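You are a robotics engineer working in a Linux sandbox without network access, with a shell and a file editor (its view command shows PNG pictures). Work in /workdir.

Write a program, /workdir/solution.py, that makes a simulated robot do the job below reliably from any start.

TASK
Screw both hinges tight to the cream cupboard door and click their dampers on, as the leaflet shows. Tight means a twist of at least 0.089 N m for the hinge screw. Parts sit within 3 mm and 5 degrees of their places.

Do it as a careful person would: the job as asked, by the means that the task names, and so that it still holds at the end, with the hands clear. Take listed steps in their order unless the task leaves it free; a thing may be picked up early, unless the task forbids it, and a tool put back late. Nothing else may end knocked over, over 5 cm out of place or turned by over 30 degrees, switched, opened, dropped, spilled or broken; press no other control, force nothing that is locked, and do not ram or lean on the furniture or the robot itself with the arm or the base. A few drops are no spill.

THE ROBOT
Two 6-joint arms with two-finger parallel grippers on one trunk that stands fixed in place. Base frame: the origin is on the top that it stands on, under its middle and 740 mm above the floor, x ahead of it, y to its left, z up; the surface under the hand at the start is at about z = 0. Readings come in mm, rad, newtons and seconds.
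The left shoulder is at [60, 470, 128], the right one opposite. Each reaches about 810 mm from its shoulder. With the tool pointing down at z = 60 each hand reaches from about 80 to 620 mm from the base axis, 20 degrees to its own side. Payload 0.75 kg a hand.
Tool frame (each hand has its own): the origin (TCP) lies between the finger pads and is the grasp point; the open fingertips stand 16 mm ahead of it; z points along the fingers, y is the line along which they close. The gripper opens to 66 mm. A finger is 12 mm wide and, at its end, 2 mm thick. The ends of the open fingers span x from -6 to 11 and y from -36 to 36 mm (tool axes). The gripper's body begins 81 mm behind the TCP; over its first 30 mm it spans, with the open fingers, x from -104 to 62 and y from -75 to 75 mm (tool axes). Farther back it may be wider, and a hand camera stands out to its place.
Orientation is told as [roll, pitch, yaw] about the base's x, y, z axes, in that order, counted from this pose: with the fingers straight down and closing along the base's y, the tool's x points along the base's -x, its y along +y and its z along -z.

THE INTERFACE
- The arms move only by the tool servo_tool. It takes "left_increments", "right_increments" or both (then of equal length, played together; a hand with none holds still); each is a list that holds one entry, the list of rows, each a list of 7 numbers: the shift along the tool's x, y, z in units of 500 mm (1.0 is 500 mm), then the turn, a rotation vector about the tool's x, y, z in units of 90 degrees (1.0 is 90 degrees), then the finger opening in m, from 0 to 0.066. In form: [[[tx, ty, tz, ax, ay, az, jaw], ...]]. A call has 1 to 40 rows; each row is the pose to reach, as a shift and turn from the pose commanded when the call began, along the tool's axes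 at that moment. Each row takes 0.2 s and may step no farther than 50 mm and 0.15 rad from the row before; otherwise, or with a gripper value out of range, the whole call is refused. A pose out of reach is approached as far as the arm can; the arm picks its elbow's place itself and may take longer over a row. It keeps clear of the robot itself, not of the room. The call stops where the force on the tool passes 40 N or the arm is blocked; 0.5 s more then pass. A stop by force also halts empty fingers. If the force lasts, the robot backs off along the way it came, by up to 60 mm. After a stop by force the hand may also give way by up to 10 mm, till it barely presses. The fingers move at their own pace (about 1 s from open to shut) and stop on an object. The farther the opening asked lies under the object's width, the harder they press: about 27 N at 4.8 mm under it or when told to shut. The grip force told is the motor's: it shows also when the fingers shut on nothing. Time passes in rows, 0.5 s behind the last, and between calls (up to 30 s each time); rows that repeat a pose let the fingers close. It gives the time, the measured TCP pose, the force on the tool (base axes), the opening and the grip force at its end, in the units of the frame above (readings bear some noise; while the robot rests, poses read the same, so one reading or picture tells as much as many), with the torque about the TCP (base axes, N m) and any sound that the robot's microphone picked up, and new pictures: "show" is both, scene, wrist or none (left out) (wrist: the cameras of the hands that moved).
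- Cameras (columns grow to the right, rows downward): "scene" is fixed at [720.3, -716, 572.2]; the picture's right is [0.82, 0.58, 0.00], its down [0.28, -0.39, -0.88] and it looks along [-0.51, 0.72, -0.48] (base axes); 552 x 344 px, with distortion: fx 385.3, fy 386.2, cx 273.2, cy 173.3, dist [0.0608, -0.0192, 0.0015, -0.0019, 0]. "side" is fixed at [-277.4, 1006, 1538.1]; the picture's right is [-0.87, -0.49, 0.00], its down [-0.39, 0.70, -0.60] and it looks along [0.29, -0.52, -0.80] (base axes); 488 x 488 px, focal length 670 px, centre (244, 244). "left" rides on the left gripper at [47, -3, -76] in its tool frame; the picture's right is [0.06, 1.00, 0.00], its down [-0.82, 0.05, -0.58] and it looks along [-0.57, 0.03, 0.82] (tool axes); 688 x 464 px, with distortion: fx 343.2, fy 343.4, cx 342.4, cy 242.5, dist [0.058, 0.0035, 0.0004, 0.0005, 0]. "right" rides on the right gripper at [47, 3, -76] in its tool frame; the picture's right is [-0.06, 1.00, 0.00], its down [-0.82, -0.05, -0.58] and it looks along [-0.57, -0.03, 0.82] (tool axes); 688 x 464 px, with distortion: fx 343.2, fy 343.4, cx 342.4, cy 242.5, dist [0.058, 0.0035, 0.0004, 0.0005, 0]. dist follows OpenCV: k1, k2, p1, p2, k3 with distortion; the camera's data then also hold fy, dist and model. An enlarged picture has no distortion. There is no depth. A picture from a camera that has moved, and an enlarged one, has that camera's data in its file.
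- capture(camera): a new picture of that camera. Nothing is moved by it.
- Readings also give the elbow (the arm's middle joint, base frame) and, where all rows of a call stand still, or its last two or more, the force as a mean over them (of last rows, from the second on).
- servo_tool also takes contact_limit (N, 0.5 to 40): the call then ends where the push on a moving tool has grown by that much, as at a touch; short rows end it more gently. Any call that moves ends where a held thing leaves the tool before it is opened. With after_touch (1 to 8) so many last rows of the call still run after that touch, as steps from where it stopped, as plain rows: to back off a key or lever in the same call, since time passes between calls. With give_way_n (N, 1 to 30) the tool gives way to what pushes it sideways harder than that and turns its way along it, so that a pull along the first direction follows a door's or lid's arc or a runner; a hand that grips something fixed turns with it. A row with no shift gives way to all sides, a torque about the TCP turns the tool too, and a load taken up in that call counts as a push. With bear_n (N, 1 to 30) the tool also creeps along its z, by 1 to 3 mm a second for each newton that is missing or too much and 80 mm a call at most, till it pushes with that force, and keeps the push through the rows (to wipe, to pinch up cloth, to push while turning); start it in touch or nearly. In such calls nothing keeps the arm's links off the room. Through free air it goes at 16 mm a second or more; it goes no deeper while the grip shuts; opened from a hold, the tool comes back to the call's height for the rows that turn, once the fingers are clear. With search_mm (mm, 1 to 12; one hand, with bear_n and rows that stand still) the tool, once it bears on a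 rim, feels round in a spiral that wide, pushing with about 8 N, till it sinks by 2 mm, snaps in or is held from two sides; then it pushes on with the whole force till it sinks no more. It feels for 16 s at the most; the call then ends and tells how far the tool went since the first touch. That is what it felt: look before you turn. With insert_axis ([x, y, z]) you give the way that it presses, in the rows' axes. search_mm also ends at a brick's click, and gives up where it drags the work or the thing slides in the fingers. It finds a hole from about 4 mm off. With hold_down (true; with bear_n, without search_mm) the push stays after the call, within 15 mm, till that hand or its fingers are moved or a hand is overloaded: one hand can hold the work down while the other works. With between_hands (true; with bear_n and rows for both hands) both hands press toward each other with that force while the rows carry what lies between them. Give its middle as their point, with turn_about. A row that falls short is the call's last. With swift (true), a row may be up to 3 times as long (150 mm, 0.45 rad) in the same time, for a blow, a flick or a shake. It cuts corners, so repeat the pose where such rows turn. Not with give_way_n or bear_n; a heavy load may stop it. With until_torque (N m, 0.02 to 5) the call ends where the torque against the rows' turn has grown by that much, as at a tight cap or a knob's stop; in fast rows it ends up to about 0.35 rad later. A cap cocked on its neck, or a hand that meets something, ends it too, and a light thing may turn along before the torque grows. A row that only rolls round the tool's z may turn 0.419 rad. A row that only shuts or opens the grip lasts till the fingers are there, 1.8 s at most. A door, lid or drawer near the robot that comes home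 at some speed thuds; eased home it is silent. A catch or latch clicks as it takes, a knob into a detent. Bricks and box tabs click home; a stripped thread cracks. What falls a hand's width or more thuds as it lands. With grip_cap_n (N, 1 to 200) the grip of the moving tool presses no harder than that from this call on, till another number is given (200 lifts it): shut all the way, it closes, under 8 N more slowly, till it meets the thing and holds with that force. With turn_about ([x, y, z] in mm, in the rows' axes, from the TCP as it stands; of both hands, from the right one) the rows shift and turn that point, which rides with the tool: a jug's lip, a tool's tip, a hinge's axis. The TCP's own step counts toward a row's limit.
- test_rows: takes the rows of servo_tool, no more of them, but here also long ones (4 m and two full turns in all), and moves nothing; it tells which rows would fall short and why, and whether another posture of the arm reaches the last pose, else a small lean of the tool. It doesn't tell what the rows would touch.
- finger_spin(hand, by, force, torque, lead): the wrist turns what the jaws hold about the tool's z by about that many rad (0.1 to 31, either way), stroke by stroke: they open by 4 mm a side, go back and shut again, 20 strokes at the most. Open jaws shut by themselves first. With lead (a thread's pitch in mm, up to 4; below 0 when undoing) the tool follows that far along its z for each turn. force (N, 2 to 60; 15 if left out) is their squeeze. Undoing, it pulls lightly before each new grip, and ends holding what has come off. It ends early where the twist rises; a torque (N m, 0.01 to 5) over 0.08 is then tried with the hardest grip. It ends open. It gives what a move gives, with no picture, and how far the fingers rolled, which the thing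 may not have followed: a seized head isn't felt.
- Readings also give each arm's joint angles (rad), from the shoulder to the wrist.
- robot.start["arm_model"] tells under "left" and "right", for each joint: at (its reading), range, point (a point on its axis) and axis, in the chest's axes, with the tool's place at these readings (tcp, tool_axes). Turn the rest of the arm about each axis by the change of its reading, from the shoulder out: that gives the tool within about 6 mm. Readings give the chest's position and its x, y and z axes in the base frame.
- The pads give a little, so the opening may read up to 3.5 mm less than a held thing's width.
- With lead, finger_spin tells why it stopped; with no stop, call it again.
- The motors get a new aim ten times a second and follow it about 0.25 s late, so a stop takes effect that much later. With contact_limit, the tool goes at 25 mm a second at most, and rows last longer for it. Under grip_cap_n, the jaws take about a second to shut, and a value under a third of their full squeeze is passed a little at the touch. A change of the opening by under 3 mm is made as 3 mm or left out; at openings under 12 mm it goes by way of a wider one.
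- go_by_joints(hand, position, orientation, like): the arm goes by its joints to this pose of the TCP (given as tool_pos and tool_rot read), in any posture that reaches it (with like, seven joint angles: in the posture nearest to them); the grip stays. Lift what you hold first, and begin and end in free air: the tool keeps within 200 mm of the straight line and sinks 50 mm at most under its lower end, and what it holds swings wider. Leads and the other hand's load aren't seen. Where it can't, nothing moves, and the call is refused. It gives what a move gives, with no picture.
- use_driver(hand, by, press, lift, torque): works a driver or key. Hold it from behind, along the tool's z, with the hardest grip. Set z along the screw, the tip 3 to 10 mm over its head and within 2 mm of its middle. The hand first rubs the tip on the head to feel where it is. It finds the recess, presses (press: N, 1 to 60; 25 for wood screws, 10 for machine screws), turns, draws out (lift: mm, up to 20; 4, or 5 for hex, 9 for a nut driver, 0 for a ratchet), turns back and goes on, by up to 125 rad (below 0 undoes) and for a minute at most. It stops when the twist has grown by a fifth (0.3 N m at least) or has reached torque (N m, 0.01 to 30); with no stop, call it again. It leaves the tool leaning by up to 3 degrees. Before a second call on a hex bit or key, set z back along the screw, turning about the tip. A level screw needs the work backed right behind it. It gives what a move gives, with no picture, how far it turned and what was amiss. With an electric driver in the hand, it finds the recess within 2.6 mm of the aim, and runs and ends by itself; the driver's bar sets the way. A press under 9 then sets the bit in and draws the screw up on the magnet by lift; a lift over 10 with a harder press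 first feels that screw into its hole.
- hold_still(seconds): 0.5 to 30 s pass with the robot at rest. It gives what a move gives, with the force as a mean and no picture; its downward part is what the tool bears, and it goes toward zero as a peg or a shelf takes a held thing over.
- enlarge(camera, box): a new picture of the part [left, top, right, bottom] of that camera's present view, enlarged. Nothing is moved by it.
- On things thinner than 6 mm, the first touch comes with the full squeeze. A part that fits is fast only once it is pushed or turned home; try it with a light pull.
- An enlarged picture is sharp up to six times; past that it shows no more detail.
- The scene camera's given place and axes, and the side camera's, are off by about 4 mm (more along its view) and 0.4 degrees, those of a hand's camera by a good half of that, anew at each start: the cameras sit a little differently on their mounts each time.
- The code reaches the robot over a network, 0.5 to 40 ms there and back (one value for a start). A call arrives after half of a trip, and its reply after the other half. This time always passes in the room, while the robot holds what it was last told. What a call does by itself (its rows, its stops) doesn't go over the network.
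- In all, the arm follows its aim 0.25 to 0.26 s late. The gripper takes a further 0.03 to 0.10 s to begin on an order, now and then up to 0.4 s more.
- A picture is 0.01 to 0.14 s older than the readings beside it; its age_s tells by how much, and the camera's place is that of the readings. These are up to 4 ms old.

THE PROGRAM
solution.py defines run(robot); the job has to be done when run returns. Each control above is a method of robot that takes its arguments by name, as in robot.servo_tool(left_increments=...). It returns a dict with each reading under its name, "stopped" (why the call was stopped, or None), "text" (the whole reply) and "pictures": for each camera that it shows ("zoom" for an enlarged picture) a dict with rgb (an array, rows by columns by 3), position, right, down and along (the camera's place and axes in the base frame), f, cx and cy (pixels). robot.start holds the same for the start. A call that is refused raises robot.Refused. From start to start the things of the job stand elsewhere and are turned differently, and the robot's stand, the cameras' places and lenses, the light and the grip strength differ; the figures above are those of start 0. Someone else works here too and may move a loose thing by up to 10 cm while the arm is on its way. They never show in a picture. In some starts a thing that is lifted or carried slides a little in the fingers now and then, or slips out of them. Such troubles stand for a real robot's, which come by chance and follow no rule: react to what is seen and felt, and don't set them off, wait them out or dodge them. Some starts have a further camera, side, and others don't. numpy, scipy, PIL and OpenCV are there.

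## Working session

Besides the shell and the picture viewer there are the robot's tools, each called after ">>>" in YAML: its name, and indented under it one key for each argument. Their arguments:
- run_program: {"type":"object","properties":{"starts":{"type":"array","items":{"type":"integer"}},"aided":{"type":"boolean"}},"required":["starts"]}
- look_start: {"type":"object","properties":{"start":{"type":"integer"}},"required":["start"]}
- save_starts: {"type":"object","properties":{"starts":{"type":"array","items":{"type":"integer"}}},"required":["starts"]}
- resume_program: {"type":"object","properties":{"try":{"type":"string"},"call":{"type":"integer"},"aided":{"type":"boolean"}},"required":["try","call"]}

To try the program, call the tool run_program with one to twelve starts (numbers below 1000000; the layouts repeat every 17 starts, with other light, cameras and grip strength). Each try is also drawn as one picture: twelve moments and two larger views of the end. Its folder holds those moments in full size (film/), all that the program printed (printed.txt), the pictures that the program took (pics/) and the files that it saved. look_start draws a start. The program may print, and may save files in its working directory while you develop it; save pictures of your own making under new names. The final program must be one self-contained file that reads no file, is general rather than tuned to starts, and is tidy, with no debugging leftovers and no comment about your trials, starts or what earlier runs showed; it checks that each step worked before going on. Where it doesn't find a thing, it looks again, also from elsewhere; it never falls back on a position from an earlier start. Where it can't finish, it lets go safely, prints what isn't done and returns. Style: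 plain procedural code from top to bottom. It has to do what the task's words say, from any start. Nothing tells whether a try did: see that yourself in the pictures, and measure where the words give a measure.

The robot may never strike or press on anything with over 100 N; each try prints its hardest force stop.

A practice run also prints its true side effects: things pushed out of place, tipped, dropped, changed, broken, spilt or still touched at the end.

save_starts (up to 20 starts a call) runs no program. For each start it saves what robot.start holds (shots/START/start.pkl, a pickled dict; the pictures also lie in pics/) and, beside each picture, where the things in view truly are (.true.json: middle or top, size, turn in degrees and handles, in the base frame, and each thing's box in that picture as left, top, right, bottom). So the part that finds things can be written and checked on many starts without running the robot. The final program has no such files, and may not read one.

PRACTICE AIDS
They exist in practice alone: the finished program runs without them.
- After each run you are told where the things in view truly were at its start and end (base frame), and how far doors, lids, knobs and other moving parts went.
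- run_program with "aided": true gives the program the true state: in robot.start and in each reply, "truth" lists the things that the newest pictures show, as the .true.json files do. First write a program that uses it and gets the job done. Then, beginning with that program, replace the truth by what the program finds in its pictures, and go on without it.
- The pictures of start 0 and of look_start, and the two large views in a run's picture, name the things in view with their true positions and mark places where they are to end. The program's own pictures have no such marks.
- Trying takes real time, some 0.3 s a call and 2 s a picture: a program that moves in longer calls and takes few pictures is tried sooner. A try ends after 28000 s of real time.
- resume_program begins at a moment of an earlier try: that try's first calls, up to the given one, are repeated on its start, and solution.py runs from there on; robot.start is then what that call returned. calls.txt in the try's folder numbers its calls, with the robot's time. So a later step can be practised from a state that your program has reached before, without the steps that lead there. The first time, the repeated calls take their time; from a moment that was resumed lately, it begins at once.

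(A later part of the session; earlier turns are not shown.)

>>> run_program:
  starts: [700,701,702,703,704,705,706,707,708,709,710,711]

```text
start 700: the program ran to its end; ended at 1576 s after 721 calls; force stops 0; side effects: none; picture: runs/074_start700/film.png
truly, at the start (base frame, mm): cup hinge middle [607.0, 213.0, 11.0], turned 86.0 degrees; cup hinge middle [279.0, 274.0, 15.0], turned -81.0 degrees; hinge damper middle [164.0, -66.0, 9.0], turned 170.0 degrees; hinge screw middle [394.0, -545.0, 3.0], turned -73.0 degrees; hinge screw middle [307.0, -385.0, 3.0], turned -79.0 degrees; hinge damper middle [423.0, 265.0, 9.0], turned 70.0 degrees; electric cross screwdriver middle [395.0, -353.0, 159.0], turned -70.0 degrees; cross screwdriver middle [425.0, -432.0, 101.0], turned -70.0 degrees; way bar (green end pushed in: it drives in; red: o middle [391.0, -355.0, 108.0], slid to 5.0 (shut -5.0, open 5.0); electric cross screwdriver shaft middle [396.0, -353.0, 55.0], turned to 0.0 degrees (shut 0.0, open 360.0); tool block middle [411.0, -393.0, 35.0], turned -70.0 degrees; cupboard door middle [430.0, -70.0, 9.0], turned -90.0 degrees; leaflet middle [703.0, -156.0, 133.0], turned -91.0 degrees
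truly, at the end (base frame, mm): cup hinge middle [294.0, -170.0, 22.0], turned -90.0 degrees; cup hinge middle [295.0, 30.0, 22.0], turned -90.0 degrees; hinge damper middle [286.0, -170.0, 40.0], turned -90.0 degrees; hinge screw middle [336.0, 54.0, 14.0], turned 169.0 degrees; hinge screw middle [336.0, -146.0, 14.0], turned -47.0 degrees; hinge damper middle [286.0, 30.0, 40.0], turned -90.0 degrees; electric cross screwdriver middle [393.0, -353.0, 159.0], turned -69.0 degrees; cross screwdriver middle [425.0, -432.0, 101.0], turned -70.0 degrees; way bar (green end pushed in: it drives in; red: o middle [390.0, -355.0, 108.0], slid to 5.0 (shut -5.0, open 5.0); electric cross screwdriver shaft middle [396.0, -353.0, 55.0], turned to -8964.9 degrees (shut 0.0, open 360.0); tool block middle [411.0, -393.0, 35.0], turned -70.0 degrees; cupboard door middle [430.0, -70.0, 9.0], turned -90.0 degrees
truly, parts that move: way bar (green end pushed in: it drives in; red: o slides from -5 (shut) to 5 (open) mm: 5 at the start, 5 to 5 on the way, 5 at the end; electric cross screwdriver shaft turns from 0 (shut) to 360 (open) degrees: 0 at the start, -8964.9 to 0 on the way, -8964.9 at the end
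Both hinges are screwed tight and both dampers are on.

start 701: the program ran to its end; ended at 1745 s after 813 calls; force stops 0; side effects: none; picture: runs/074_start701/film.png
truly, at the start (base frame, mm): cup hinge middle [333.0, 342.0, 11.0], turned 69.0 degrees; cup hinge middle [261.0, 223.0, 15.0], turned 72.0 degrees; hinge damper middle [503.0, 262.0, 9.0], turned -50.0 degrees; hinge screw middle [247.0, -14.0, 3.0], turned 167.0 degrees; hinge screw middle [201.0, -426.0, 3.0], turned -8.0 degrees; hinge damper middle [393.0, 233.0, 9.0], turned -41.0 degrees; hinge screw middle [276.0, -57.0, 3.0], turned 156.0 degrees; hinge screw middle [156.0, -214.0, 3.0], turned -104.0 degrees; electric cross screwdriver middle [390.0, -324.0, 159.0], turned -54.0 degrees; way bar (green end pushed in: it drives in; red: o middle [386.0, -327.0, 108.0], slid to 5.0 (shut -5.0, open 5.0); electric cross screwdriver shaft middle [390.0, -324.0, 55.0], turned to 0.0 degrees (shut 0.0, open 360.0); cupboard door middle [430.0, -20.0, 9.0], turned -90.0 degrees; cross screwdriver middle [440.0, -392.0, 101.0], turned -54.0 degrees; tool block middle [416.0, -359.0, 35.0], turned -54.0 degrees; leaflet middle [692.0, -52.0, 133.0], turned -90.0 degrees
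truly, at the end (base frame, mm): cup hinge middle [294.0, -120.0, 22.0], turned -90.0 degrees; cup hinge middle [294.0, 80.0, 22.0], turned -90.0 degrees; hinge damper middle [286.0, 80.0, 40.0], turned -90.0 degrees; hinge screw middle [336.0, 56.0, 14.0], turned -63.0 degrees; hinge screw middle [336.0, 104.0, 14.0], turned -57.0 degrees; hinge damper middle [286.0, -120.0, 40.0], turned -90.0 degrees; hinge screw middle [335.0, -96.0, 14.0], turned 94.0 degrees; hinge screw middle [335.0, -144.0, 14.0], turned 131.0 degrees; electric cross screwdriver middle [390.0, -328.0, 159.0], turned -58.0 degrees; cross screwdriver middle [440.0, -392.0, 101.0], turned -54.0 degrees; way bar (green end pushed in: it drives in; red: o middle [386.0, -329.0, 108.0], slid to 5.0 (shut -5.0, open 5.0); electric cross screwdriver shaft middle [391.0, -325.0, 55.0], turned to -9049.9 degrees (shut 0.0, open 360.0); tool block middle [416.0, -359.0, 35.0], turned -54.0 degrees; cupboard door middle [430.0, -21.0, 9.0], turned -90.0 degrees
truly, parts that move: way bar (green end pushed in: it drives in; red: o slides from -5 (shut) to 5 (open) mm: 5 at the start, 5 to 5 on the way, 5 at the end; electric cross screwdriver shaft turns from 0 (shut) to 360 (open) degrees: 0 at the start, -9049.9 to 0 on the way, -9049.9 at the end
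Both hinges are screwed tight and both dampers are on.

start 702: the program ran to its end; ended at 1564 s after 722 calls; force stops 0; side effects: none; picture: runs/074_start702/film.png
truly, at the start (base frame, mm): cup hinge middle [214.0, 296.0, 11.0], turned 169.0 degrees; cup hinge middle [135.0, 137.0, 11.0], turned 73.0 degrees; hinge damper middle [425.0, 251.0, 9.0], turned 12.0 degrees; hinge screw middle [195.0, -422.0, 3.0], turned -104.0 degrees; hinge damper middle [524.0, 212.0, 9.0], turned -145.0 degrees; hinge screw middle [270.0, -429.0, 3.0], turned -54.0 degrees; hinge screw middle [257.0, -192.0, 3.0], turned -163.0 degrees; electric cross screwdriver middle [396.0, -319.0, 159.0], turned -82.0 degrees; way bar (green end pushed in: it drives in; red: o middle [392.0, -320.0, 108.0], slid to 5.0 (shut -5.0, open 5.0); cupboard door middle [430.0, -20.0, 9.0], turned -90.0 degrees; electric cross screwdriver shaft middle [397.0, -319.0, 55.0], turned to 0.0 degrees (shut 0.0, open 360.0); cross screwdriver middle [409.0, -402.0, 101.0], turned -82.0 degrees; tool block middle [403.0, -361.0, 35.0], turned -82.0 degrees; leaflet middle [689.0, -42.0, 133.0], turned -90.0 degrees
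truly, at the end (base frame, mm): cup hinge middle [294.0, 79.0, 22.0], turned -91.0 degrees; cup hinge middle [294.0, -121.0, 22.0], turned -90.0 degrees; hinge damper middle [286.0, 79.0, 40.0], turned -90.0 degrees; hinge damper middle [286.0, -121.0, 40.0], turned -90.0 degrees; electric cross screwdriver middle [397.0, -322.0, 159.0], turned -92.0 degrees; cross screwdriver middle [408.0, -402.0, 101.0], turned -82.0 degrees; cupboard door middle [430.0, -21.0, 9.0], turned -90.0 degrees; way bar (green end pushed in: it drives in; red: o middle [392.0, -321.0, 108.0], slid to 5.0 (shut -5.0, open 5.0)
truly, parts that move: way bar (green end pushed in: it drives in; red: o slides from -5 (shut) to 5 (open) mm: 5 at the start, 5 to 5 on the way, 5 at the end; electric cross screwdriver shaft turns from 0 (shut) to 360 (open) degrees: 0 at the start, -8909.9 to 0 on the way, -8909.9 at the end
Both hinges are screwed tight and both dampers are on.

start 703: the program ran to its end; ended at 1292 s after 580 calls; force stops 0; side effects: none; picture: runs/074_start703/film.png
truly, at the start (base frame, mm): cup hinge middle [524.0, 346.0, 11.0], turned -81.0 degrees; cup hinge middle [234.0, 77.0, 11.0], turned 119.0 degrees; hinge damper middle [221.0, 215.0, 9.0], turned 54.0 degrees; hinge screw middle [215.0, -134.0, 3.0], turned -92.0 degrees; hinge damper middle [490.0, 447.0, 9.0], turned 102.0 degrees; hinge screw middle [89.0, -168.0, 3.0], turned 180.0 degrees; cupboard door middle [430.0, 30.0, 9.0], turned -90.0 degrees; electric cross screwdriver middle [466.0, -263.0, 159.0], turned -100.0 degrees; way bar (green end pushed in: it drives in; red: o middle [462.0, -262.0, 108.0], slid to 5.0 (shut -5.0, open 5.0); electric cross screwdriver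 shaft middle [467.0, -264.0, 55.0], turned to 0.0 degrees (shut 0.0, open 360.0); cross screwdriver middle [452.0, -346.0, 101.0], turned -100.0 degrees; tool block middle [460.0, -306.0, 35.0], turned -100.0 degrees; leaflet middle [707.0, 92.0, 133.0], turned -90.0 degrees
truly, at the end (base frame, mm): cup hinge middle [294.0, -71.0, 22.0], turned -90.0 degrees; cup hinge middle [294.0, 129.0, 22.0], turned -90.0 degrees; hinge damper middle [286.0, 130.0, 40.0], turned -90.0 degrees; hinge screw middle [335.0, 106.0, 14.0], turned -53.0 degrees; hinge damper middle [285.0, -70.0, 40.0], turned -90.0 degrees; hinge screw middle [335.0, -46.0, 14.0], turned -140.0 degrees; cross screwdriver middle [452.0, -346.0, 101.0], turned -100.0 degrees; electric cross screwdriver middle [469.0, -262.0, 159.0], turned -100.0 degrees; way bar (green end pushed in: it drives in; red: o middle [463.0, -261.0, 109.0], slid to 5.0 (shut -5.0, open 5.0); cupboard door middle [430.0, 30.0, 9.0], turned -90.0 degrees; tool block middle [459.0, -305.0, 35.0], turned -100.0 degrees; electric cross screwdriver shaft middle [466.0, -263.0, 55.0], turned to -9075.8 degrees (shut 0.0, open 360.0)
truly, parts that move: way bar (green end pushed in: it drives in; red: o slides from -5 (shut) to 5 (open) mm: 5 at the start, 5 to 5 on the way, 5 at the end; electric cross screwdriver shaft turns from 0 (shut) to 360 (open) degrees: 0 at the start, -9075.8 to 0 on the way, -9075.8 at the end
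Both hinges are screwed tight and both dampers are on.

start 704: the program ran to its end; ended at 1803 s after 804 calls; force stops 0; side effects: none; picture: runs/074_start704/film.png
truly, at the start (base frame, mm): cup hinge middle [402.0, 313.0, 11.0], turned 87.0 degrees; cup hinge middle [231.0, 185.0, 11.0], turned 29.0 degrees; hinge damper middle [620.0, 364.0, 9.0], turned 138.0 degrees; hinge screw middle [177.0, 36.0, 3.0], turned 163.0 degrees; hinge screw middle [415.0, -276.0, 3.0], turned -28.0 degrees; hinge damper middle [551.0, 219.0, 9.0], turned -26.0 degrees; hinge screw middle [182.0, -92.0, 3.0], turned -19.0 degrees; hinge screw middle [123.0, -162.0, 3.0], turned -157.0 degrees; cupboard door middle [430.0, -20.0, 9.0], turned -90.0 degrees; electric cross screwdriver middle [504.0, -284.0, 159.0], turned -91.0 degrees; way bar (green end pushed in: it drives in; red: o middle [499.0, -285.0, 108.0], slid to 5.0 (shut -5.0, open 5.0); electric cross screwdriver shaft middle [505.0, -285.0, 55.0], turned to 0.0 degrees (shut 0.0, open 360.0); cross screwdriver middle [504.0, -369.0, 101.0], turned -91.0 degrees; tool block middle [504.0, -327.0, 35.0], turned -91.0 degrees; leaflet middle [696.0, -16.0, 133.0], turned -89.0 degrees
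truly, at the end (base frame, mm): cup hinge middle [294.0, -121.0, 22.0], turned -90.0 degrees; cup hinge middle [294.0, 79.0, 22.0], turned -90.0 degrees; hinge damper middle [286.0, 79.0, 40.0], turned -90.0 degrees; hinge screw middle [336.0, 55.0, 14.0], turned 154.0 degrees; hinge damper middle [286.0, -121.0, 40.0], turned -90.0 degrees; hinge screw middle [335.0, 103.0, 14.0], turned 178.0 degrees; cross screwdriver middle [504.0, -368.0, 101.0], turned -90.0 degrees; electric cross screwdriver middle [503.0, -287.0, 159.0], turned -80.0 degrees; way bar (green end pushed in: it drives in; red: o middle [498.0, -287.0, 108.0], slid to 5.0 (shut -5.0, open 5.0); cupboard door middle [430.0, -21.0, 9.0], turned -90.0 degrees; tool block middle [504.0, -327.0, 35.0], turned -90.0 degrees; electric cross screwdriver shaft middle [504.0, -285.0, 55.0], turned to -9276.4 degrees (shut 0.0, open 360.0)
truly, parts that move: way bar (green end pushed in: it drives in; red: o slides from -5 (shut) to 5 (open) mm: 5 at the start, 5 to 5 on the way, 5 at the end; electric cross screwdriver shaft turns from 0 (shut) to 360 (open) degrees: 0 at the start, -9276.4 to 0 on the way, -9276.4 at the end
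Both hinges are screwed tight and both dampers are on.

start 705: the program ran to its end; ended at 1986 s after 903 calls; force stops 0; side effects: none; picture: runs/074_start705/film.png
truly, at the start (base frame, mm): cup hinge middle [270.0, 455.0, 11.0], turned -154.0 degrees; cup hinge middle [183.0, 222.0, 11.0], turned -106.0 degrees; hinge damper middle [410.0, 414.0, 9.0], turned 142.0 degrees; hinge damper middle [200.0, 60.0, 9.0], turned -13.0 degrees; cupboard door middle [430.0, -20.0, 9.0], turned -90.0 degrees; electric cross screwdriver middle [470.0, -308.0, 159.0], turned -125.0 degrees; way bar (green end pushed in: it drives in; red: o middle [466.0, -306.0, 108.0], slid to 5.0 (shut -5.0, open 5.0); cross screwdriver middle [423.0, -378.0, 101.0], turned -125.0 degrees; tool block middle [446.0, -344.0, 35.0], turned -125.0 degrees; leaflet middle [694.0, -41.0, 133.0], turned -90.0 degrees
truly, at the end (base frame, mm): cup hinge middle [295.0, 80.0, 22.0], turned -90.0 degrees; cup hinge middle [294.0, -120.0, 22.0], turned -90.0 degrees; hinge damper middle [286.0, 80.0, 40.0], turned -90.0 degrees; hinge damper middle [285.0, -120.0, 40.0], turned -90.0 degrees; hinge screw middle [335.0, 56.0, 14.0], turned -44.0 degrees; cross screwdriver middle [423.0, -378.0, 101.0], turned -125.0 degrees; electric cross screwdriver middle [469.0, -307.0, 159.0], turned -129.0 degrees; way bar (green end pushed in: it drives in; red: o middle [466.0, -305.0, 108.0], slid to 5.0 (shut -5.0, open 5.0); tool block middle [446.0, -344.0, 35.0], turned -125.0 degrees; electric cross screwdriver shaft middle [471.0, -308.0, 55.0], turned to -9204.1 degrees (shut 0.0, open 360.0); cupboard door middle [430.0, -20.0, 9.0], turned -90.0 degrees
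truly, parts that move: way bar (green end pushed in: it drives in; red: o slides from -5 (shut) to 5 (open) mm: 5 at the start, 5 to 5 on the way, 5 at the end; electric cross screwdriver shaft turns from 0 (shut) to 360 (open) degrees: 0 at the start, -9204.1 to 0 on the way, -9204.1 at the end
Both hinges are screwed tight and both dampers are on.

start 706: the program ran to its end; ended at 1411 s after 617 calls; force stops 0; side effects: none; picture: runs/074_start706/film.png
truly, at the start (base frame, mm): cup hinge middle [269.0, 404.0, 11.0], turned 38.0 degrees; cup hinge middle [288.0, 233.0, 15.0], turned -73.0 degrees; hinge damper middle [504.0, 347.0, 9.0], turned 18.0 degrees; hinge screw middle [143.0, -173.0, 3.0], turned 77.0 degrees; hinge screw middle [192.0, -168.0, 3.0], turned -101.0 degrees; hinge damper middle [412.0, 225.0, 9.0], turned 0.0 degrees; hinge screw middle [313.0, -326.0, 3.0], turned -57.0 degrees; hinge screw middle [347.0, -470.0, 3.0], turned -101.0 degrees; electric cross screwdriver middle [412.0, -288.0, 159.0], turned -62.0 degrees; cupboard door middle [430.0, -20.0, 9.0], turned -90.0 degrees; way bar (green end pushed in: it drives in; red: o middle [408.0, -290.0, 108.0], slid to 5.0 (shut -5.0, open 5.0); electric cross screwdriver shaft middle [413.0, -288.0, 55.0], turned to 0.0 degrees (shut 0.0, open 360.0); cross screwdriver middle [453.0, -361.0, 101.0], turned -62.0 degrees; tool block middle [433.0, -325.0, 35.0], turned -62.0 degrees; leaflet middle [692.0, -6.0, 133.0], turned -90.0 degrees
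truly, at the end (base frame, mm): cup hinge middle [294.0, -121.0, 22.0], turned -90.0 degrees; cup hinge middle [295.0, 79.0, 22.0], turned -90.0 degrees; hinge damper middle [286.0, 79.0, 40.0], turned -90.0 degrees; hinge screw middle [336.0, 55.0, 14.0], turned -74.0 degrees; hinge screw middle [336.0, -97.0, 14.0], turned -169.0 degrees; hinge damper middle [286.0, -121.0, 40.0], turned -90.0 degrees; hinge screw middle [336.0, -145.0, 14.0], turned 130.0 degrees; hinge screw middle [336.0, 103.0, 14.0], turned 58.0 degrees; electric cross screwdriver middle [414.0, -288.0, 159.0], turned -56.0 degrees; cross screwdriver middle [452.0, -361.0, 101.0], turned -61.0 degrees; way bar (green end pushed in: it drives in; red: o middle [409.0, -291.0, 109.0], slid to 5.0 (shut -5.0, open 5.0); electric cross screwdriver shaft middle [413.0, -288.0, 55.0], turned to -8874.0 degrees (shut 0.0, open 360.0); tool block middle [433.0, -325.0, 35.0], turned -61.0 degrees; cupboard door middle [430.0, -20.0, 9.0], turned -90.0 degrees
truly, parts that move: way bar (green end pushed in: it drives in; red: o slides from -5 (shut) to 5 (open) mm: 5 at the start, 5 to 5 on the way, 5 at the end; electric cross screwdriver shaft turns from 0 (shut) to 360 (open) degrees: 0 at the start, -8874 to 0 on the way, -8874 at the end
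Both hinges are screwed tight and both dampers are on.

start 707: the program ran to its end; ended at 1601 s after 719 calls; force stops 0; side effects: none; picture: runs/074_start707/film.png
truly, at the start (base frame, mm): cup hinge middle [611.0, 331.0, 11.0], turned -79.0 degrees; cup hinge middle [182.0, 23.0, 11.0], turned -176.0 degrees; hinge damper middle [323.0, 263.0, 9.0], turned 161.0 degrees; hinge screw middle [315.0, -264.0, 3.0], turned 164.0 degrees; hinge damper middle [420.0, 224.0, 9.0], turned -57.0 degrees; electric cross screwdriver middle [461.0, -321.0, 159.0], turned -124.0 degrees; way bar (green end pushed in: it drives in; red: o middle [457.0, -319.0, 108.0], slid to 5.0 (shut -5.0, open 5.0); cupboard door middle [430.0, -20.0, 9.0], turned -90.0 degrees; electric cross screwdriver shaft middle [462.0, -322.0, 55.0], turned to 0.0 degrees (shut 0.0, open 360.0); cross screwdriver middle [414.0, -391.0, 101.0], turned -125.0 degrees; tool block middle [438.0, -357.0, 35.0], turned -125.0 degrees; leaflet middle [707.0, -17.0, 133.0], turned -90.0 degrees
truly, at the end (base frame, mm): cup hinge middle [294.0, 79.0, 22.0], turned -90.0 degrees; cup hinge middle [294.0, -121.0, 22.0], turned -90.0 degrees; hinge damper middle [286.0, -121.0, 40.0], turned -90.0 degrees; hinge damper middle [286.0, 79.0, 40.0], turned -90.0 degrees; cross screwdriver middle [414.0, -391.0, 101.0], turned -124.0 degrees; electric cross screwdriver middle [460.0, -320.0, 159.0], turned -115.0 degrees; way bar (green end pushed in: it drives in; red: o middle [456.0, -319.0, 108.0], slid to 5.0 (shut -5.0, open 5.0); tool block middle [438.0, -357.0, 35.0], turned -124.0 degrees; electric cross screwdriver shaft middle [462.0, -322.0, 55.0], turned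 to -9445.9 degrees (shut 0.0, open 360.0); cupboard door middle [430.0, -21.0, 9.0], turned -90.0 degrees
truly, parts that move: way bar (green end pushed in: it drives in; red: o slides from -5 (shut) to 5 (open) mm: 5 at the start, 5 to 5 on the way, 5 at the end; electric cross screwdriver shaft turns from 0 (shut) to 360 (open) degrees: 0 at the start, -9445.9 to 0 on the way, -9445.9 at the end
Both hinges are screwed tight and both dampers are on.

start 708: the program ran to its end; ended at 1334 s after 607 calls; force stops 0; side effects: none; picture: runs/074_start708/film.png
truly, at the start (base frame, mm): cup hinge middle [288.0, 452.0, 15.0], turned -13.0 degrees; cup hinge middle [202.0, 34.0, 11.0], turned -102.0 degrees; hinge damper middle [160.0, 130.0, 9.0], turned 73.0 degrees; hinge screw middle [207.0, -152.0, 3.0], turned 177.0 degrees; hinge damper middle [390.0, 413.0, 9.0], turned 106.0 degrees; hinge screw middle [328.0, -209.0, 3.0], turned -20.0 degrees; hinge screw middle [146.0, -38.0, 3.0], turned -88.0 degrees; electric cross screwdriver middle [448.0, -250.0, 159.0], turned -101.0 degrees; way bar (green end pushed in: it drives in; red: o middle [444.0, -249.0, 108.0], slid to 5.0 (shut -5.0, open 5.0); electric cross screwdriver shaft middle [449.0, -250.0, 55.0], turned to 0.0 degrees (shut 0.0, open 360.0); cupboard door middle [430.0, 30.0, 9.0], turned -90.0 degrees; cross screwdriver middle [433.0, -333.0, 101.0], turned -101.0 degrees; tool block middle [441.0, -292.0, 35.0], turned -101.0 degrees; leaflet middle [689.0, 27.0, 133.0], turned -89.0 degrees
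truly, at the end (base frame, mm): cup hinge middle [294.0, -70.0, 22.0], turned -91.0 degrees; cup hinge middle [295.0, 129.0, 22.0], turned -91.0 degrees; hinge damper middle [286.0, 130.0, 40.0], turned -90.0 degrees; hinge screw middle [335.0, -47.0, 14.0], turned -122.0 degrees; hinge damper middle [285.0, -70.0, 40.0], turned -91.0 degrees; hinge screw middle [335.0, -95.0, 14.0], turned 115.0 degrees; hinge screw middle [335.0, 153.0, 14.0], turned -94.0 degrees; cross screwdriver middle [433.0, -333.0, 101.0], turned -101.0 degrees; electric cross screwdriver middle [447.0, -250.0, 159.0], turned -92.0 degrees; way bar (green end pushed in: it drives in; red: o middle [443.0, -250.0, 108.0], slid to 5.0 (shut -5.0, open 5.0); cupboard door middle [430.0, 29.0, 9.0], turned -90.0 degrees; tool block middle [441.0, -292.0, 35.0], turned -101.0 degrees; electric cross screwdriver shaft middle [449.0, -251.0, 55.0], turned to -9275.5 degrees (shut 0.0, open 360.0)
truly, parts that move: way bar (green end pushed in: it drives in; red: o slides from -5 (shut) to 5 (open) mm: 5 at the start, 5 to 5 on the way, 5 at the end; electric cross screwdriver shaft turns from 0 (shut) to 360 (open) degrees: 0 at the start, -9275.5 to 0 on the way, -9275.5 at the end
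Both hinges are screwed tight and both dampers are on.

start 709: the program ran to its end; ended at 1531 s after 733 calls; force stops 0; side effects: none; picture: runs/074_start709/film.png
truly, at the start (base frame, mm): cup hinge middle [277.0, 386.0, 15.0], turned -18.0 degrees; cup hinge middle [412.0, 292.0, 11.0], turned 72.0 degrees; hinge damper middle [171.0, 113.0, 9.0], turned 101.0 degrees; hinge screw middle [206.0, -141.0, 3.0], turned -96.0 degrees; hinge screw middle [197.0, -345.0, 3.0], turned -23.0 degrees; hinge damper middle [637.0, 281.0, 9.0], turned -37.0 degrees; hinge screw middle [143.0, -347.0, 3.0], turned -164.0 degrees; hinge screw middle [173.0, -64.0, 3.0], turned 158.0 degrees; cupboard door middle [430.0, -20.0, 9.0], turned -90.0 degrees; electric cross screwdriver middle [491.0, -315.0, 159.0], turned -108.0 degrees; way bar (green end pushed in: it drives in; red: o middle [486.0, -313.0, 108.0], slid to 5.0 (shut -5.0, open 5.0); cross screwdriver middle [465.0, -395.0, 101.0], turned -108.0 degrees; electric cross screwdriver shaft middle [491.0, -315.0, 55.0], turned to 0.0 degrees (shut 0.0, open 360.0); tool block middle [478.0, -356.0, 35.0], turned -108.0 degrees; leaflet middle [688.0, -48.0, 133.0], turned -91.0 degrees
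truly, at the end (base frame, mm): cup hinge middle [295.0, 80.0, 22.0], turned -90.0 degrees; cup hinge middle [294.0, -120.0, 22.0], turned -90.0 degrees; hinge damper middle [286.0, -120.0, 40.0], turned -90.0 degrees; hinge screw middle [336.0, 104.0, 14.0], turned -167.0 degrees; hinge damper middle [287.0, 80.0, 40.0], turned -90.0 degrees; hinge screw middle [336.0, -96.0, 14.0], turned 11.0 degrees; cross screwdriver middle [465.0, -395.0, 101.0], turned -108.0 degrees; electric cross screwdriver middle [490.0, -314.0, 159.0], turned -97.0 degrees; way bar (green end pushed in: it drives in; red: o middle [486.0, -314.0, 108.0], slid to 5.0 (shut -5.0, open 5.0); tool block middle [478.0, -356.0, 35.0], turned -108.0 degrees; electric cross screwdriver shaft middle [492.0, -315.0, 55.0], turned to -9412.7 degrees (shut 0.0, open 360.0); cupboard door middle [430.0, -21.0, 9.0], turned -90.0 degrees
truly, parts that move: way bar (green end pushed in: it drives in; red: o slides from -5 (shut) to 5 (open) mm: 5 at the start, 5 to 5 on the way, 5 at the end; electric cross screwdriver shaft turns from 0 (shut) to 360 (open) degrees: 0 at the start, -9412.7 to 0 on the way, -9412.7 at the end
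Both hinges are screwed tight and both dampers are on.

start 710: the program ran to its end; ended at 1922 s after 747 calls; force stops 1, the hardest at 40 N; side effects: hinge tools was pushed out of place; picture: runs/074_start710/film.png
truly, at the start (base frame, mm): cup hinge middle [171.0, 238.0, 11.0], turned -168.0 degrees; cup hinge middle [468.0, 199.0, 11.0], turned 90.0 degrees; hinge damper middle [522.0, 326.0, 9.0], turned 60.0 degrees; hinge screw middle [132.0, -362.0, 3.0], turned 173.0 degrees; hinge screw middle [161.0, -215.0, 3.0], turned -144.0 degrees; hinge damper middle [473.0, 454.0, 9.0], turned -80.0 degrees; hinge screw middle [374.0, -273.0, 3.0], turned -126.0 degrees; hinge screw middle [315.0, -367.0, 3.0], turned -73.0 degrees; cupboard door middle [430.0, -20.0, 9.0], turned -90.0 degrees; electric cross screwdriver middle [501.0, -276.0, 159.0], turned -111.0 degrees; way bar (green end pushed in: it drives in; red: o middle [497.0, -274.0, 108.0], slid to 5.0 (shut -5.0, open 5.0); electric cross screwdriver shaft middle [502.0, -276.0, 55.0], turned to 0.0 degrees (shut 0.0, open 360.0); cross screwdriver middle [471.0, -355.0, 101.0], turned -111.0 degrees; tool block middle [486.0, -316.0, 35.0], turned -111.0 degrees; leaflet middle [691.0, 109.0, 133.0], turned -87.0 degrees
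truly, at the end (base frame, mm): cup hinge middle [294.0, 80.0, 22.0], turned -90.0 degrees; cup hinge middle [294.0, -120.0, 22.0], turned -91.0 degrees; hinge damper middle [522.0, 326.0, 9.0], turned 60.0 degrees; hinge screw middle [335.0, 56.0, 14.0], turned -160.0 degrees; hinge screw middle [335.0, -96.0, 14.0], turned -36.0 degrees; hinge damper middle [473.0, 454.0, 9.0], turned -80.0 degrees; hinge screw middle [335.0, -144.0, 14.0], turned 31.0 degrees; hinge screw middle [335.0, 104.0, 14.0], turned -137.0 degrees; cross screwdriver middle [515.0, -365.0, 101.0], turned -86.0 degrees; electric cross screwdriver middle [303.0, -533.0, 28.0], turned 54.0 degrees; way bar (green end pushed in: it drives in; red: o middle [264.0, -500.0, 24.0], slid to 5.0 (shut -5.0, open 5.0); electric cross screwdriver shaft middle [219.0, -471.0, 28.0], turned to -9077.5 degrees (shut 0.0, open 360.0); cupboard door middle [429.0, -20.0, 9.0], turned -90.0 degrees; tool block middle [500.0, -323.0, 35.0], turned -69.0 degrees
truly, parts that move: way bar (green end pushed in: it drives in; red: o slides from -5 (shut) to 5 (open) mm: 5 at the start, 5 to 5 on the way, 5 at the end; electric cross screwdriver shaft turns from 0 (shut) to 360 (open) degrees: 0 at the start, -9077.5 to 0 on the way, -9077.5 at the end
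Not done: 2 dampers to click on, 1 drivers to put back

start 711: the program ran to its end; ended at 1532 s after 711 calls; force stops 0; side effects: none; picture: runs/074_start711/film.png
truly, at the start (base frame, mm): cup hinge middle [253.0, 414.0, 11.0], turned 107.0 degrees; cup hinge middle [352.0, 266.0, 11.0], turned 166.0 degrees; hinge damper middle [465.0, 296.0, 9.0], turned 96.0 degrees; hinge screw middle [314.0, -313.0, 3.0], turned -125.0 degrees; hinge damper middle [210.0, 102.0, 9.0], turned -85.0 degrees; cupboard door middle [430.0, -70.0, 9.0], turned -90.0 degrees; electric cross screwdriver middle [415.0, -404.0, 159.0], turned -110.0 degrees; way bar (green end pushed in: it drives in; red: o middle [410.0, -403.0, 108.0], slid to 5.0 (shut -5.0, open 5.0); electric cross screwdriver shaft middle [415.0, -405.0, 55.0], turned to 0.0 degrees (shut 0.0, open 360.0); leaflet middle [684.0, -159.0, 133.0], turned -87.0 degrees; cross screwdriver middle [387.0, -484.0, 101.0], turned -110.0 degrees; tool block middle [401.0, -445.0, 35.0], turned -110.0 degrees
truly, at the end (base frame, mm): cup hinge middle [294.0, 29.0, 22.0], turned -91.0 degrees; cup hinge middle [295.0, -171.0, 22.0], turned -91.0 degrees; hinge damper middle [286.0, 30.0, 40.0], turned -90.0 degrees; hinge screw middle [336.0, -195.0, 14.0], turned -66.0 degrees; hinge screw middle [336.0, -147.0, 14.0], turned -57.0 degrees; hinge damper middle [286.0, -171.0, 40.0], turned -90.0 degrees; hinge screw middle [336.0, 5.0, 14.0], turned -104.0 degrees; hinge screw middle [336.0, 53.0, 14.0], turned -140.0 degrees; electric cross screwdriver middle [413.0, -404.0, 159.0], turned -114.0 degrees; cross screwdriver middle [387.0, -484.0, 101.0], turned -110.0 degrees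; way bar (green end pushed in: it drives in; red: o middle [410.0, -402.0, 108.0], slid to 5.0 (shut -5.0, open 5.0); electric cross screwdriver shaft middle [415.0, -404.0, 55.0], turned to -8994.7 degrees (shut 0.0, open 360.0); tool block middle [401.0, -445.0, 35.0], turned -110.0 degrees; cupboard door middle [430.0, -71.0, 9.0], turned -90.0 degrees
truly, parts that move: way bar (green end pushed in: it drives in; red: o slides from -5 (shut) to 5 (open) mm: 5 at the start, 5 to 5 on the way, 5 at the end; electric cross screwdriver shaft turns from 0 (shut) to 360 (open) degrees: 0 at the start, -8994.7 to 0 on the way, -8994.7 at the end
Both hinges are screwed tight and both dampers are on.
```

```bash
cd /workdir && cmp solution.py final_v4.py && ls runs/074_start710 runs/074_start710/film && wc -l runs/074_start710/calls.txt && grep -niE 'force|stop|thud|click|snap' runs/074_start710/calls.txt | cut -c1-220 | head -30; head -5 runs/074_start710/calls.txt | cut -c1-200; cat pc.py
```

```text
runs/074_start710:
calls.txt
film
film.png
pics
printed.txt
solution.py

runs/074_start710/film:
00_0s.png
01_52s.png
02_112s.png
03_171s.png
04_281s.png
05_450s.png
06_693s.png
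07_911s.png
08_1126s.png
09_1323s.png
10_1630s.png
11_1922s.png
747 runs/074_start710/calls.txt
1 1.6 s servo_tool
2 2.3 s go_by_joints
3 5.0 s servo_tool
4 6.9 s servo_tool
5 7.7 s go_by_joints
import json,glob,os,sys,numpy as np,cv2
from viz import sheet
def run_pics(run):
    run='runs/'+run
    calls=[int(l.split()[0]) for l in open(run+'/calls.txt') if l.split()[3] in('capture','enlarge')]
    fs=sorted([f for f in glob.glob(run+'/pics/*.png') if not os.path.basename(f).startswith('000')],key=lambda f:int(os.path.basename(f).split('_')[0]))
    return dict(zip(calls,fs))
if __name__=='__main__':
    P=run_pics(sys.argv[1]); a,b=int(sys.argv[2]),int(sys.argv[3]); ims=[]
    for c,f in P.items():
        if a<=c<=b and (len(sys.argv)<6 or sys.argv[5] in f):
            im=cv2.resize(cv2.imread(f)[...,::-1].copy(),(688,464)); cv2.putText(im,str(c),(10,50),0,1.6,(255,255,0),3); ims.append(im)
            print(c,np.round(json.load(open(f[:-3]+'json'))['position']).astype(int),end='; ')
    cols=int(sys.argv[4]); sheet(ims,cols,min(2.1/cols,1))
```

View /workdir/runs/074_start710/film.png

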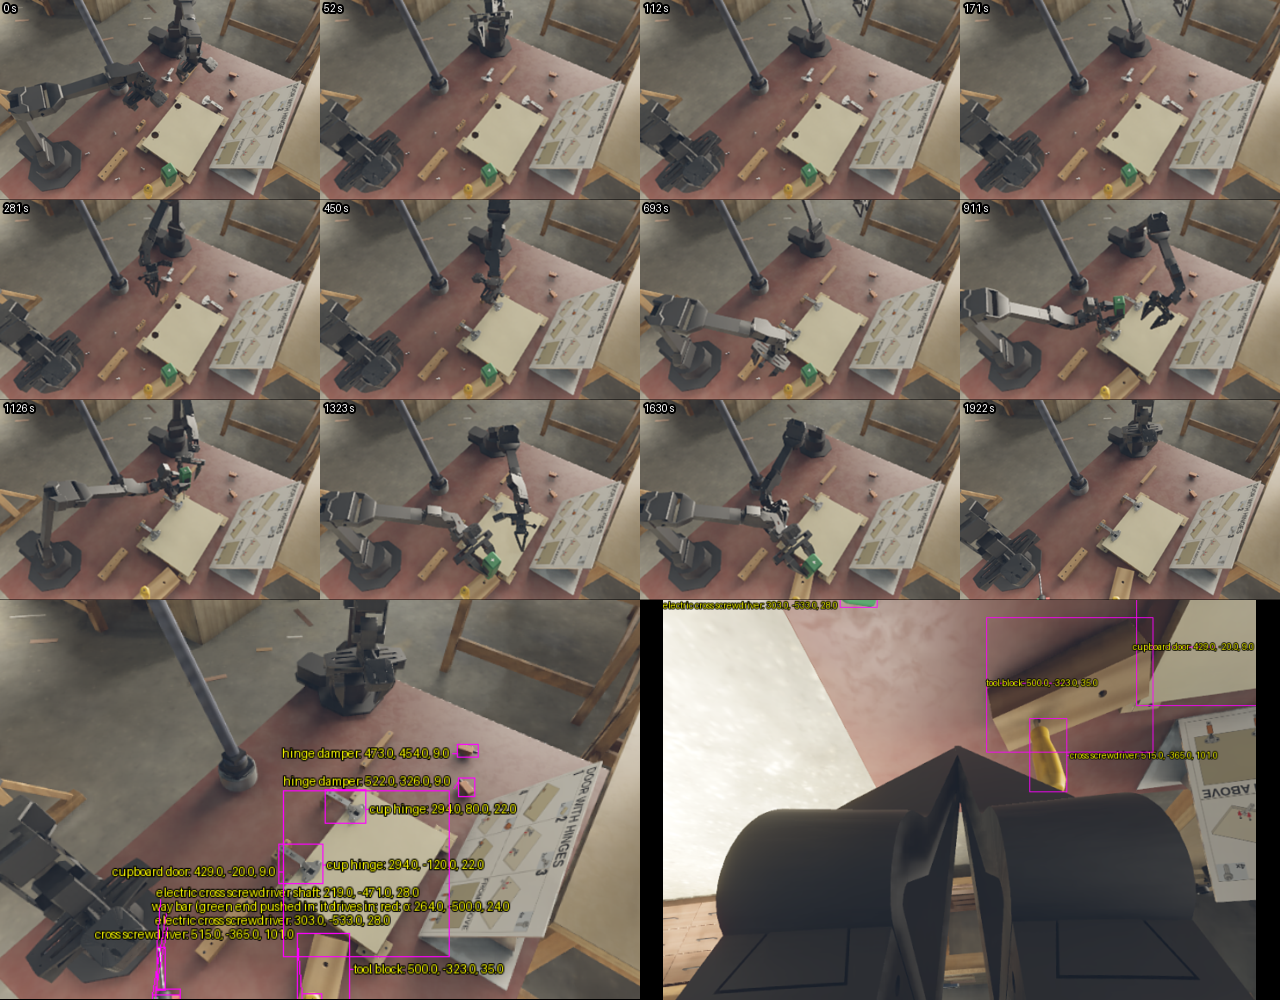

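```bash
cd /workdir && awk '$2>1270' runs/074_start710/calls.txt | awk '{printf "%s:%s:%s ", $1,$2,substr($4,1,2)}' | fold -w 200; echo; cat src/b_motion.py
```

```text
548:1271.6:se 549:1279.1:se 550:1280.4:se 551:1280.5:en 552:1283.0:se 553:1283.0:en 554:1292.0:se 555:1299.0:se 556:1301.5:se 557:1301.5:en 558:1304.8:se 559:1304.8:en 560:1309.5:se 561:1309.5:en 562:
1311.8:se 563:1311.8:en 564:1313.4:se 565:1322.6:se 566:1324.1:se 567:1324.2:en 568:1331.4:se 569:1333.5:se 570:1333.5:en 571:1341.1:se 572:1348.0:se 573:1348.0:en 574:1353.7:se 575:1353.7:en 576:1358
.7:se 577:1358.7:en 578:1367.2:se 579:1373.8:se 580:1377.5:se 581:1377.5:en 582:1384.2:se 583:1385.2:se 584:1392.5:se 585:1394.8:se 586:1394.9:en 587:1401.3:se 588:1402.2:se 589:1402.3:en 590:1409.0:s
e 591:1416.5:se 592:1418.5:se 593:1418.5:en 594:1425.8:se 595:1425.8:en 596:1434.1:se 597:1441.5:se 598:1448.2:se 599:1448.2:en 600:1451.0:se 601:1451.0:en 602:1453.7:se 603:1453.7:en 604:1456.1:se 60
5:1458.6:se 606:1461.2:se 607:1463.1:se 608:1466.8:se 609:1467.7:se 610:1470.7:se 611:1476.2:se 612:1478.8:se 613:1480.0:se 614:1487.3:se 615:1489.8:se 616:1489.8:en 617:1492.5:se 618:1492.5:en 619:14
97.4:se 620:1497.4:en 621:1504.5:se 622:1505.8:se 623:1505.8:en 624:1513.6:se 625:1522.1:se 626:1522.2:en 627:1527.0:se 628:1527.0:en 629:1528.5:se 630:1528.5:en 631:1537.7:se 632:1540.4:se 633:1541.4
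:se 634:1547.7:se 635:1553.4:se 636:1553.5:en 637:1561.3:se 638:1561.4:en 639:1570.5:se 640:1576.9:se 641:1581.1:se 642:1581.1:en 643:1587.6:se 644:1588.9:se 645:1589.0:en 646:1590.4:se 647:1590.5:en 
648:1597.8:se 649:1599.5:se 650:1599.5:en 651:1607.0:se 652:1607.0:en 653:1614.1:se 654:1618.0:se 655:1619.0:se 656:1625.8:se 657:1629.8:se 658:1629.8:en 659:1632.0:se 660:1632.1:en 661:1639.6:se 662:
1644.1:se 663:1644.1:en 664:1649.7:se 665:1652.5:se 666:1652.5:en 667:1654.6:se 668:1654.6:en 669:1660.7:se 670:1660.7:en 671:1665.8:se 672:1665.8:en 673:1672.5:se 674:1673.6:se 675:1674.8:se 676:1681
.7:se 677:1686.8:se 678:1686.8:en 679:1692.0:se 680:1698.7:se 681:1699.4:se 682:1699.4:en 683:1705.5:se 684:1706.4:se 685:1706.4:en 686:1715.2:se 687:1722.1:se 688:1725.2:se 689:1725.3:en 690:1730.5:s
e 691:1730.6:en 692:1735.2:se 693:1735.2:en 694:1741.2:se 695:1746.9:se 696:1752.2:se 697:1752.2:en 698:1759.1:se 699:1760.8:se 700:1761.8:se 701:1768.5:se 702:1773.5:se 703:1773.5:en 704:1776.5:se 70
5:1776.6:en 706:1782.3:se 707:1789.2:se 708:1789.3:en 709:1796.6:se 710:1798.3:se 711:1798.3:en 712:1805.1:se 713:1810.5:se 714:1817.1:se 715:1817.1:en 716:1819.6:se 717:1819.6:en 718:1827.3:se 719:18
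30.8:se 720:1830.8:en 721:1837.3:se 722:1838.4:se 723:1843.9:se 724:1849.2:se 725:1849.2:en 726:1852.5:se 727:1852.5:en 728:1858.8:se 729:1865.2:se 730:1868.8:se 731:1868.8:en 732:1870.5:se 733:1870.5
:en 734:1877.8:se 735:1881.9:se 736:1881.9:en 737:1887.2:se 738:1889.6:se 739:1889.6:en 740:1894.1:se 741:1894.1:en 742:1898.3:se 743:1903.2:se 744:1909.8:se 745:1910.5:go 746:1916.7:se 747:1922.1:se 
# ---------------------------------------------------------------- moving an arm

SAG = np.array([0, -1.2, -9.5, 0, 0, 0]) * 1e-3
SAG_PER_LOAD = np.array([0, -2.6, 0, -17, -8, 0]) * 1e-3
FRICTION = np.array([4.5, 4.1, 7.0, 1.5, 1.0, 4.0]) * 1e-3
FRICTION_PER_LOAD = np.array([0, 1.13, 0, 0, 0, 0]) * 1e-3
COMPLIANCE = np.array([13.2, 3.0, 4.0, 13.6, 6.5, 80.0]) * 1e-3      # rad for each N m
STEP = np.array([1.6, 1.6, 2.5, 0.4, 0.4, 2.5]) * 1e-3      # the least that a joint can be moved by
DRIFT_LIMIT = np.array([8, 8, 6, 0.05, 0.05, 0.05])


def new_arms(reply):
    arms = {side: dict(side=side, base=np.eye(4), offset=np.zeros(6), mount=MOUNT[side], fit=np.zeros(18),
                       views=[], creams=[], drag=np.zeros((2, 6)), jaw=66.0, load=None, weight=0.0, heard='',
                       failures=[]) for side in SHOULDER}
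    arms['left']['other'], arms['right']['other'] = arms['right'], arms['left']
    take_readings(arms['left'], reply)
    for arm in arms.values():
        lose_aim(arm)
    return arms


def take_readings(mover, reply):
    """Notes what both arms read, as the one that rests sags a little too."""
    mover['heard'] += str(reply.get('heard', ''))
    for arm in (mover, mover['other']):
        side = arm['side']
        rotation = Rotation.from_euler('xyz', reply[side + '_tool_rot']).as_matrix() @ DOWN
        arm['bent'] = 1 if reply[side + '_joint angles'][5] >= 0 else -1
        arm['q'] = backward(side, pose(reply[side + '_tool_pos'], rotation), arm['bent'])
        arm['width'] = float(reply[side + '_grip_width'])
        arm['reply'] = reply


def lag(arm, q, way):
    """How far the aim has to lead each joint that moves this way (-1, 0 or 1) against sag and friction."""
    weight = loads(arm['side'], q)
    learned = (arm['drag'][0] * (1 - way) + arm['drag'][1] * (1 + way)) / 2
    return (SAG + SAG_PER_LOAD * weight + (FRICTION + FRICTION_PER_LOAD * abs(weight)) * way + learned
            + strain(arm, q, UP * arm['weight']))


def strain(arm, q, force, point=(0, 0, 0)):
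    """How far the aim has to lead the joints for a point of the tool to push with this force."""
    elbow, wrist, tool, axes = chain(arm['side'], q)
    levers = apply(tool, point) - np.array([SHOULDER[arm['side']]] * 2 + [elbow] + [wrist] * 3)
    return COMPLIANCE * (axes * np.cross(levers / 1000, force)).sum(1)


def synchronise(robot, arm):
    """Gives the motors a known aim again after a call that changed it. For free air only."""
    aim = arm['q'] + lag(arm, arm['q'], np.zeros(6))
    tool = forward(arm['side'], aim)
    angles = Rotation.from_matrix(tool[:3, :3] @ DOWN).as_euler('xyz')
    try:
        reply = robot.go_by_joints(hand=arm['side'], position=tool[:3, 3].tolist(), orientation=angles.tolist(),
                                   like=list(arm['reply'][arm['side'] + '_joint angles']))
    except robot.Refused:
        return
    take_readings(arm, reply)
    arm['aim'], arm['synced'] = aim, not reply['stopped']


def lose_aim(arm):
    arm['aim'], arm['synced'] = arm['q'] + lag(arm, arm['q'], np.zeros(6)), False


def play(robot, arm, aims):
    """Sends the motors through these aims, one a row. False if the arm was stopped on its way."""
    side, steps, last = arm['side'], [], arm['aim']
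    for aim in aims:
        change = gap(forward(side, aim), forward(side, last))
        count = int(max(norm(change[:3]) / 42, norm(change[3:]) / 0.13, abs(aim - last).max() / 0.13)) + 1
        steps += [last + (aim - last) * (i + 1) / count for i in range(count)]
        last = aim
    while steps:
        origin, rows = inverse(forward(side, arm['aim'])), []
        while steps and len(rows) < 40 and (not rows or norm(rows[-1][3:6]) < 1.6):
            arm['aim'] = steps.pop(0)
            row = origin @ forward(side, arm['aim'])
            rows.append(np.r_[row[:3, 3] / 500, turn_vector(row[:3, :3]) / (np.pi / 2), arm['jaw'] / 1000].tolist())
        try:
            reply = robot.servo_tool(**{side + '_increments': [rows]})
        except robot.Refused:
            lose_aim(arm)
            return False
        take_readings(arm, reply)
        if reply['stopped'] or any('out of reach' in key for key in reply):
            lose_aim(arm)
            if norm(arm['other']['aim'] - arm['other']['q'] - lag(arm['other'], arm['other']['q'], np.zeros(6))) > 0.04:
                lose_aim(arm['other'])
            return False
    return True


def leads(arm, start, path):
    """The aims that take the joints from start through a list of readings, ahead by their lag."""
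    aims, way, last = [], np.zeros(6), start
    for i, q in enumerate(path):
        ahead = path[min(i + 1, len(path) - 1)] - last
        moving = abs(ahead) > STEP
        way, last = np.where(moving, np.sign(ahead), way), np.where(moving, q, last)
        aims.append(q + lag(arm, q, way))
    return aims


def eased(count):
    """Fractions of a way that starts briskly and ends gently."""
    t = np.arange(1, count + 1) / count
    return 1 - (1 - t) ** 2 * (1 + t)


def swing(robot, arm, stops):
    """Turns the joints evenly through a list of readings, and learns their lag at its end anew."""
    path, last = [], arm['q']
    for q in stops:
        change = q - last
        length = norm(gap(forward(arm['side'], q), forward(arm['side'], last))[:3])
        path += [last + change * t for t in eased(int(max(abs(change).max() / 0.1, length / 32)) + 2)]
        last = q
    if not play(robot, arm, leads(arm, arm['q'], path)):
        return False
    miss = np.clip(last - arm['q'], -0.008, 0.008) * (abs(change) > 0.04)
    arm['drag'] += miss * np.array([np.where(change < 0, 0.4, 0.15), np.where(change > 0, 0.4, 0.15)])
    return True


def slide(robot, arm, goal, speed=12.0):
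    """Moves the tool along a straight line, by about speed mm a row."""
    here = tool_now(arm)
    change = gap(goal, here)
    count = int(max(norm(change[:3]), norm(change[3:]) * 200) / speed) + 2
    path = [joints_for(arm, nudged(here, change * t)) for t in eased(count)]
    return all(within_range(q, 0.0) for q in path) and play(robot, arm, leads(arm, arm['q'], path))


def rise(robot, arm, height, speed=12.0):
    return slide(robot, arm, shifted(tool_now(arm), UP * height), speed)


def stroke(arm, end, depth):
    """The aims that rise, swing a little aside and come straight down to a pose, and those that go on by a depth."""
    aside, height = np.cross(UP, level(arm['q'][0])), tool_now(arm)[2, 3] - end[2, 3]
    way = [(up, off) for up, off in ((3, 0), (10, 0), (16, 3)) if up > height]
    way += [(20, 7), (20, 3.5), (18, 0), (13.5, 0), (9, 0), (4.5, 0), (0, 0)]
    beyond = [(-down, 0) for down in np.linspace(0, depth, int(depth / 2.5) + 2)[1:]]
    path = [joints_for(arm, shifted(end, UP * up + aside * off)) for up, off in way + beyond]
    aims = leads(arm, arm['q'], path) if all(within_range(q, 0.0) for q in path) else []
    return aims[:len(way)], aims[len(way):]


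def hover(robot, arm, goal, point, tolerance, depth):
    """Comes down on the goal again and again till a point of the tool is right over its place.

    The joints stick and slip on short ways, but end alike after like strokes.
    Gives the aims that go on down by the depth, or None if the arm can't get there.
    """
    correction, hub = np.zeros(6), pose(point)
    for attempt, gain in enumerate((0.8, 0.6, 0.4, 0.3, 0.3, 0.3, 0.3, 0.3)):
        approach, plunge = stroke(arm, nudged(goal @ hub, correction) @ inverse(hub), depth)
        if not approach or not play(robot, arm, approach):
            return None
        miss = gap(goal @ hub, tool_now(arm) @ hub)
        if norm(miss[:2]) < tolerance * (1 + 0.15 * attempt) and abs(miss[2]) < tolerance + 1:
            break
        correction = np.clip(correction + miss * gain, -DRIFT_LIMIT, DRIFT_LIMIT)
    return plunge


def relax(robot, arm):
    """Stops pressing, and stays in place."""
    return play(robot, arm, [arm['q'] + lag(arm, arm['q'], np.zeros(6))] * 2)


def set_jaw(robot, arm, width):
    """Opens or shuts the fingers and waits till they rest."""
    arm['jaw'] = float(width)
    for _ in range(4):
        before = arm['width']
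        play(robot, arm, [arm['aim']] * 3)
        if abs(arm['width'] - width) < 1.0 or abs(arm['width'] - before) < 0.4:
            break
```

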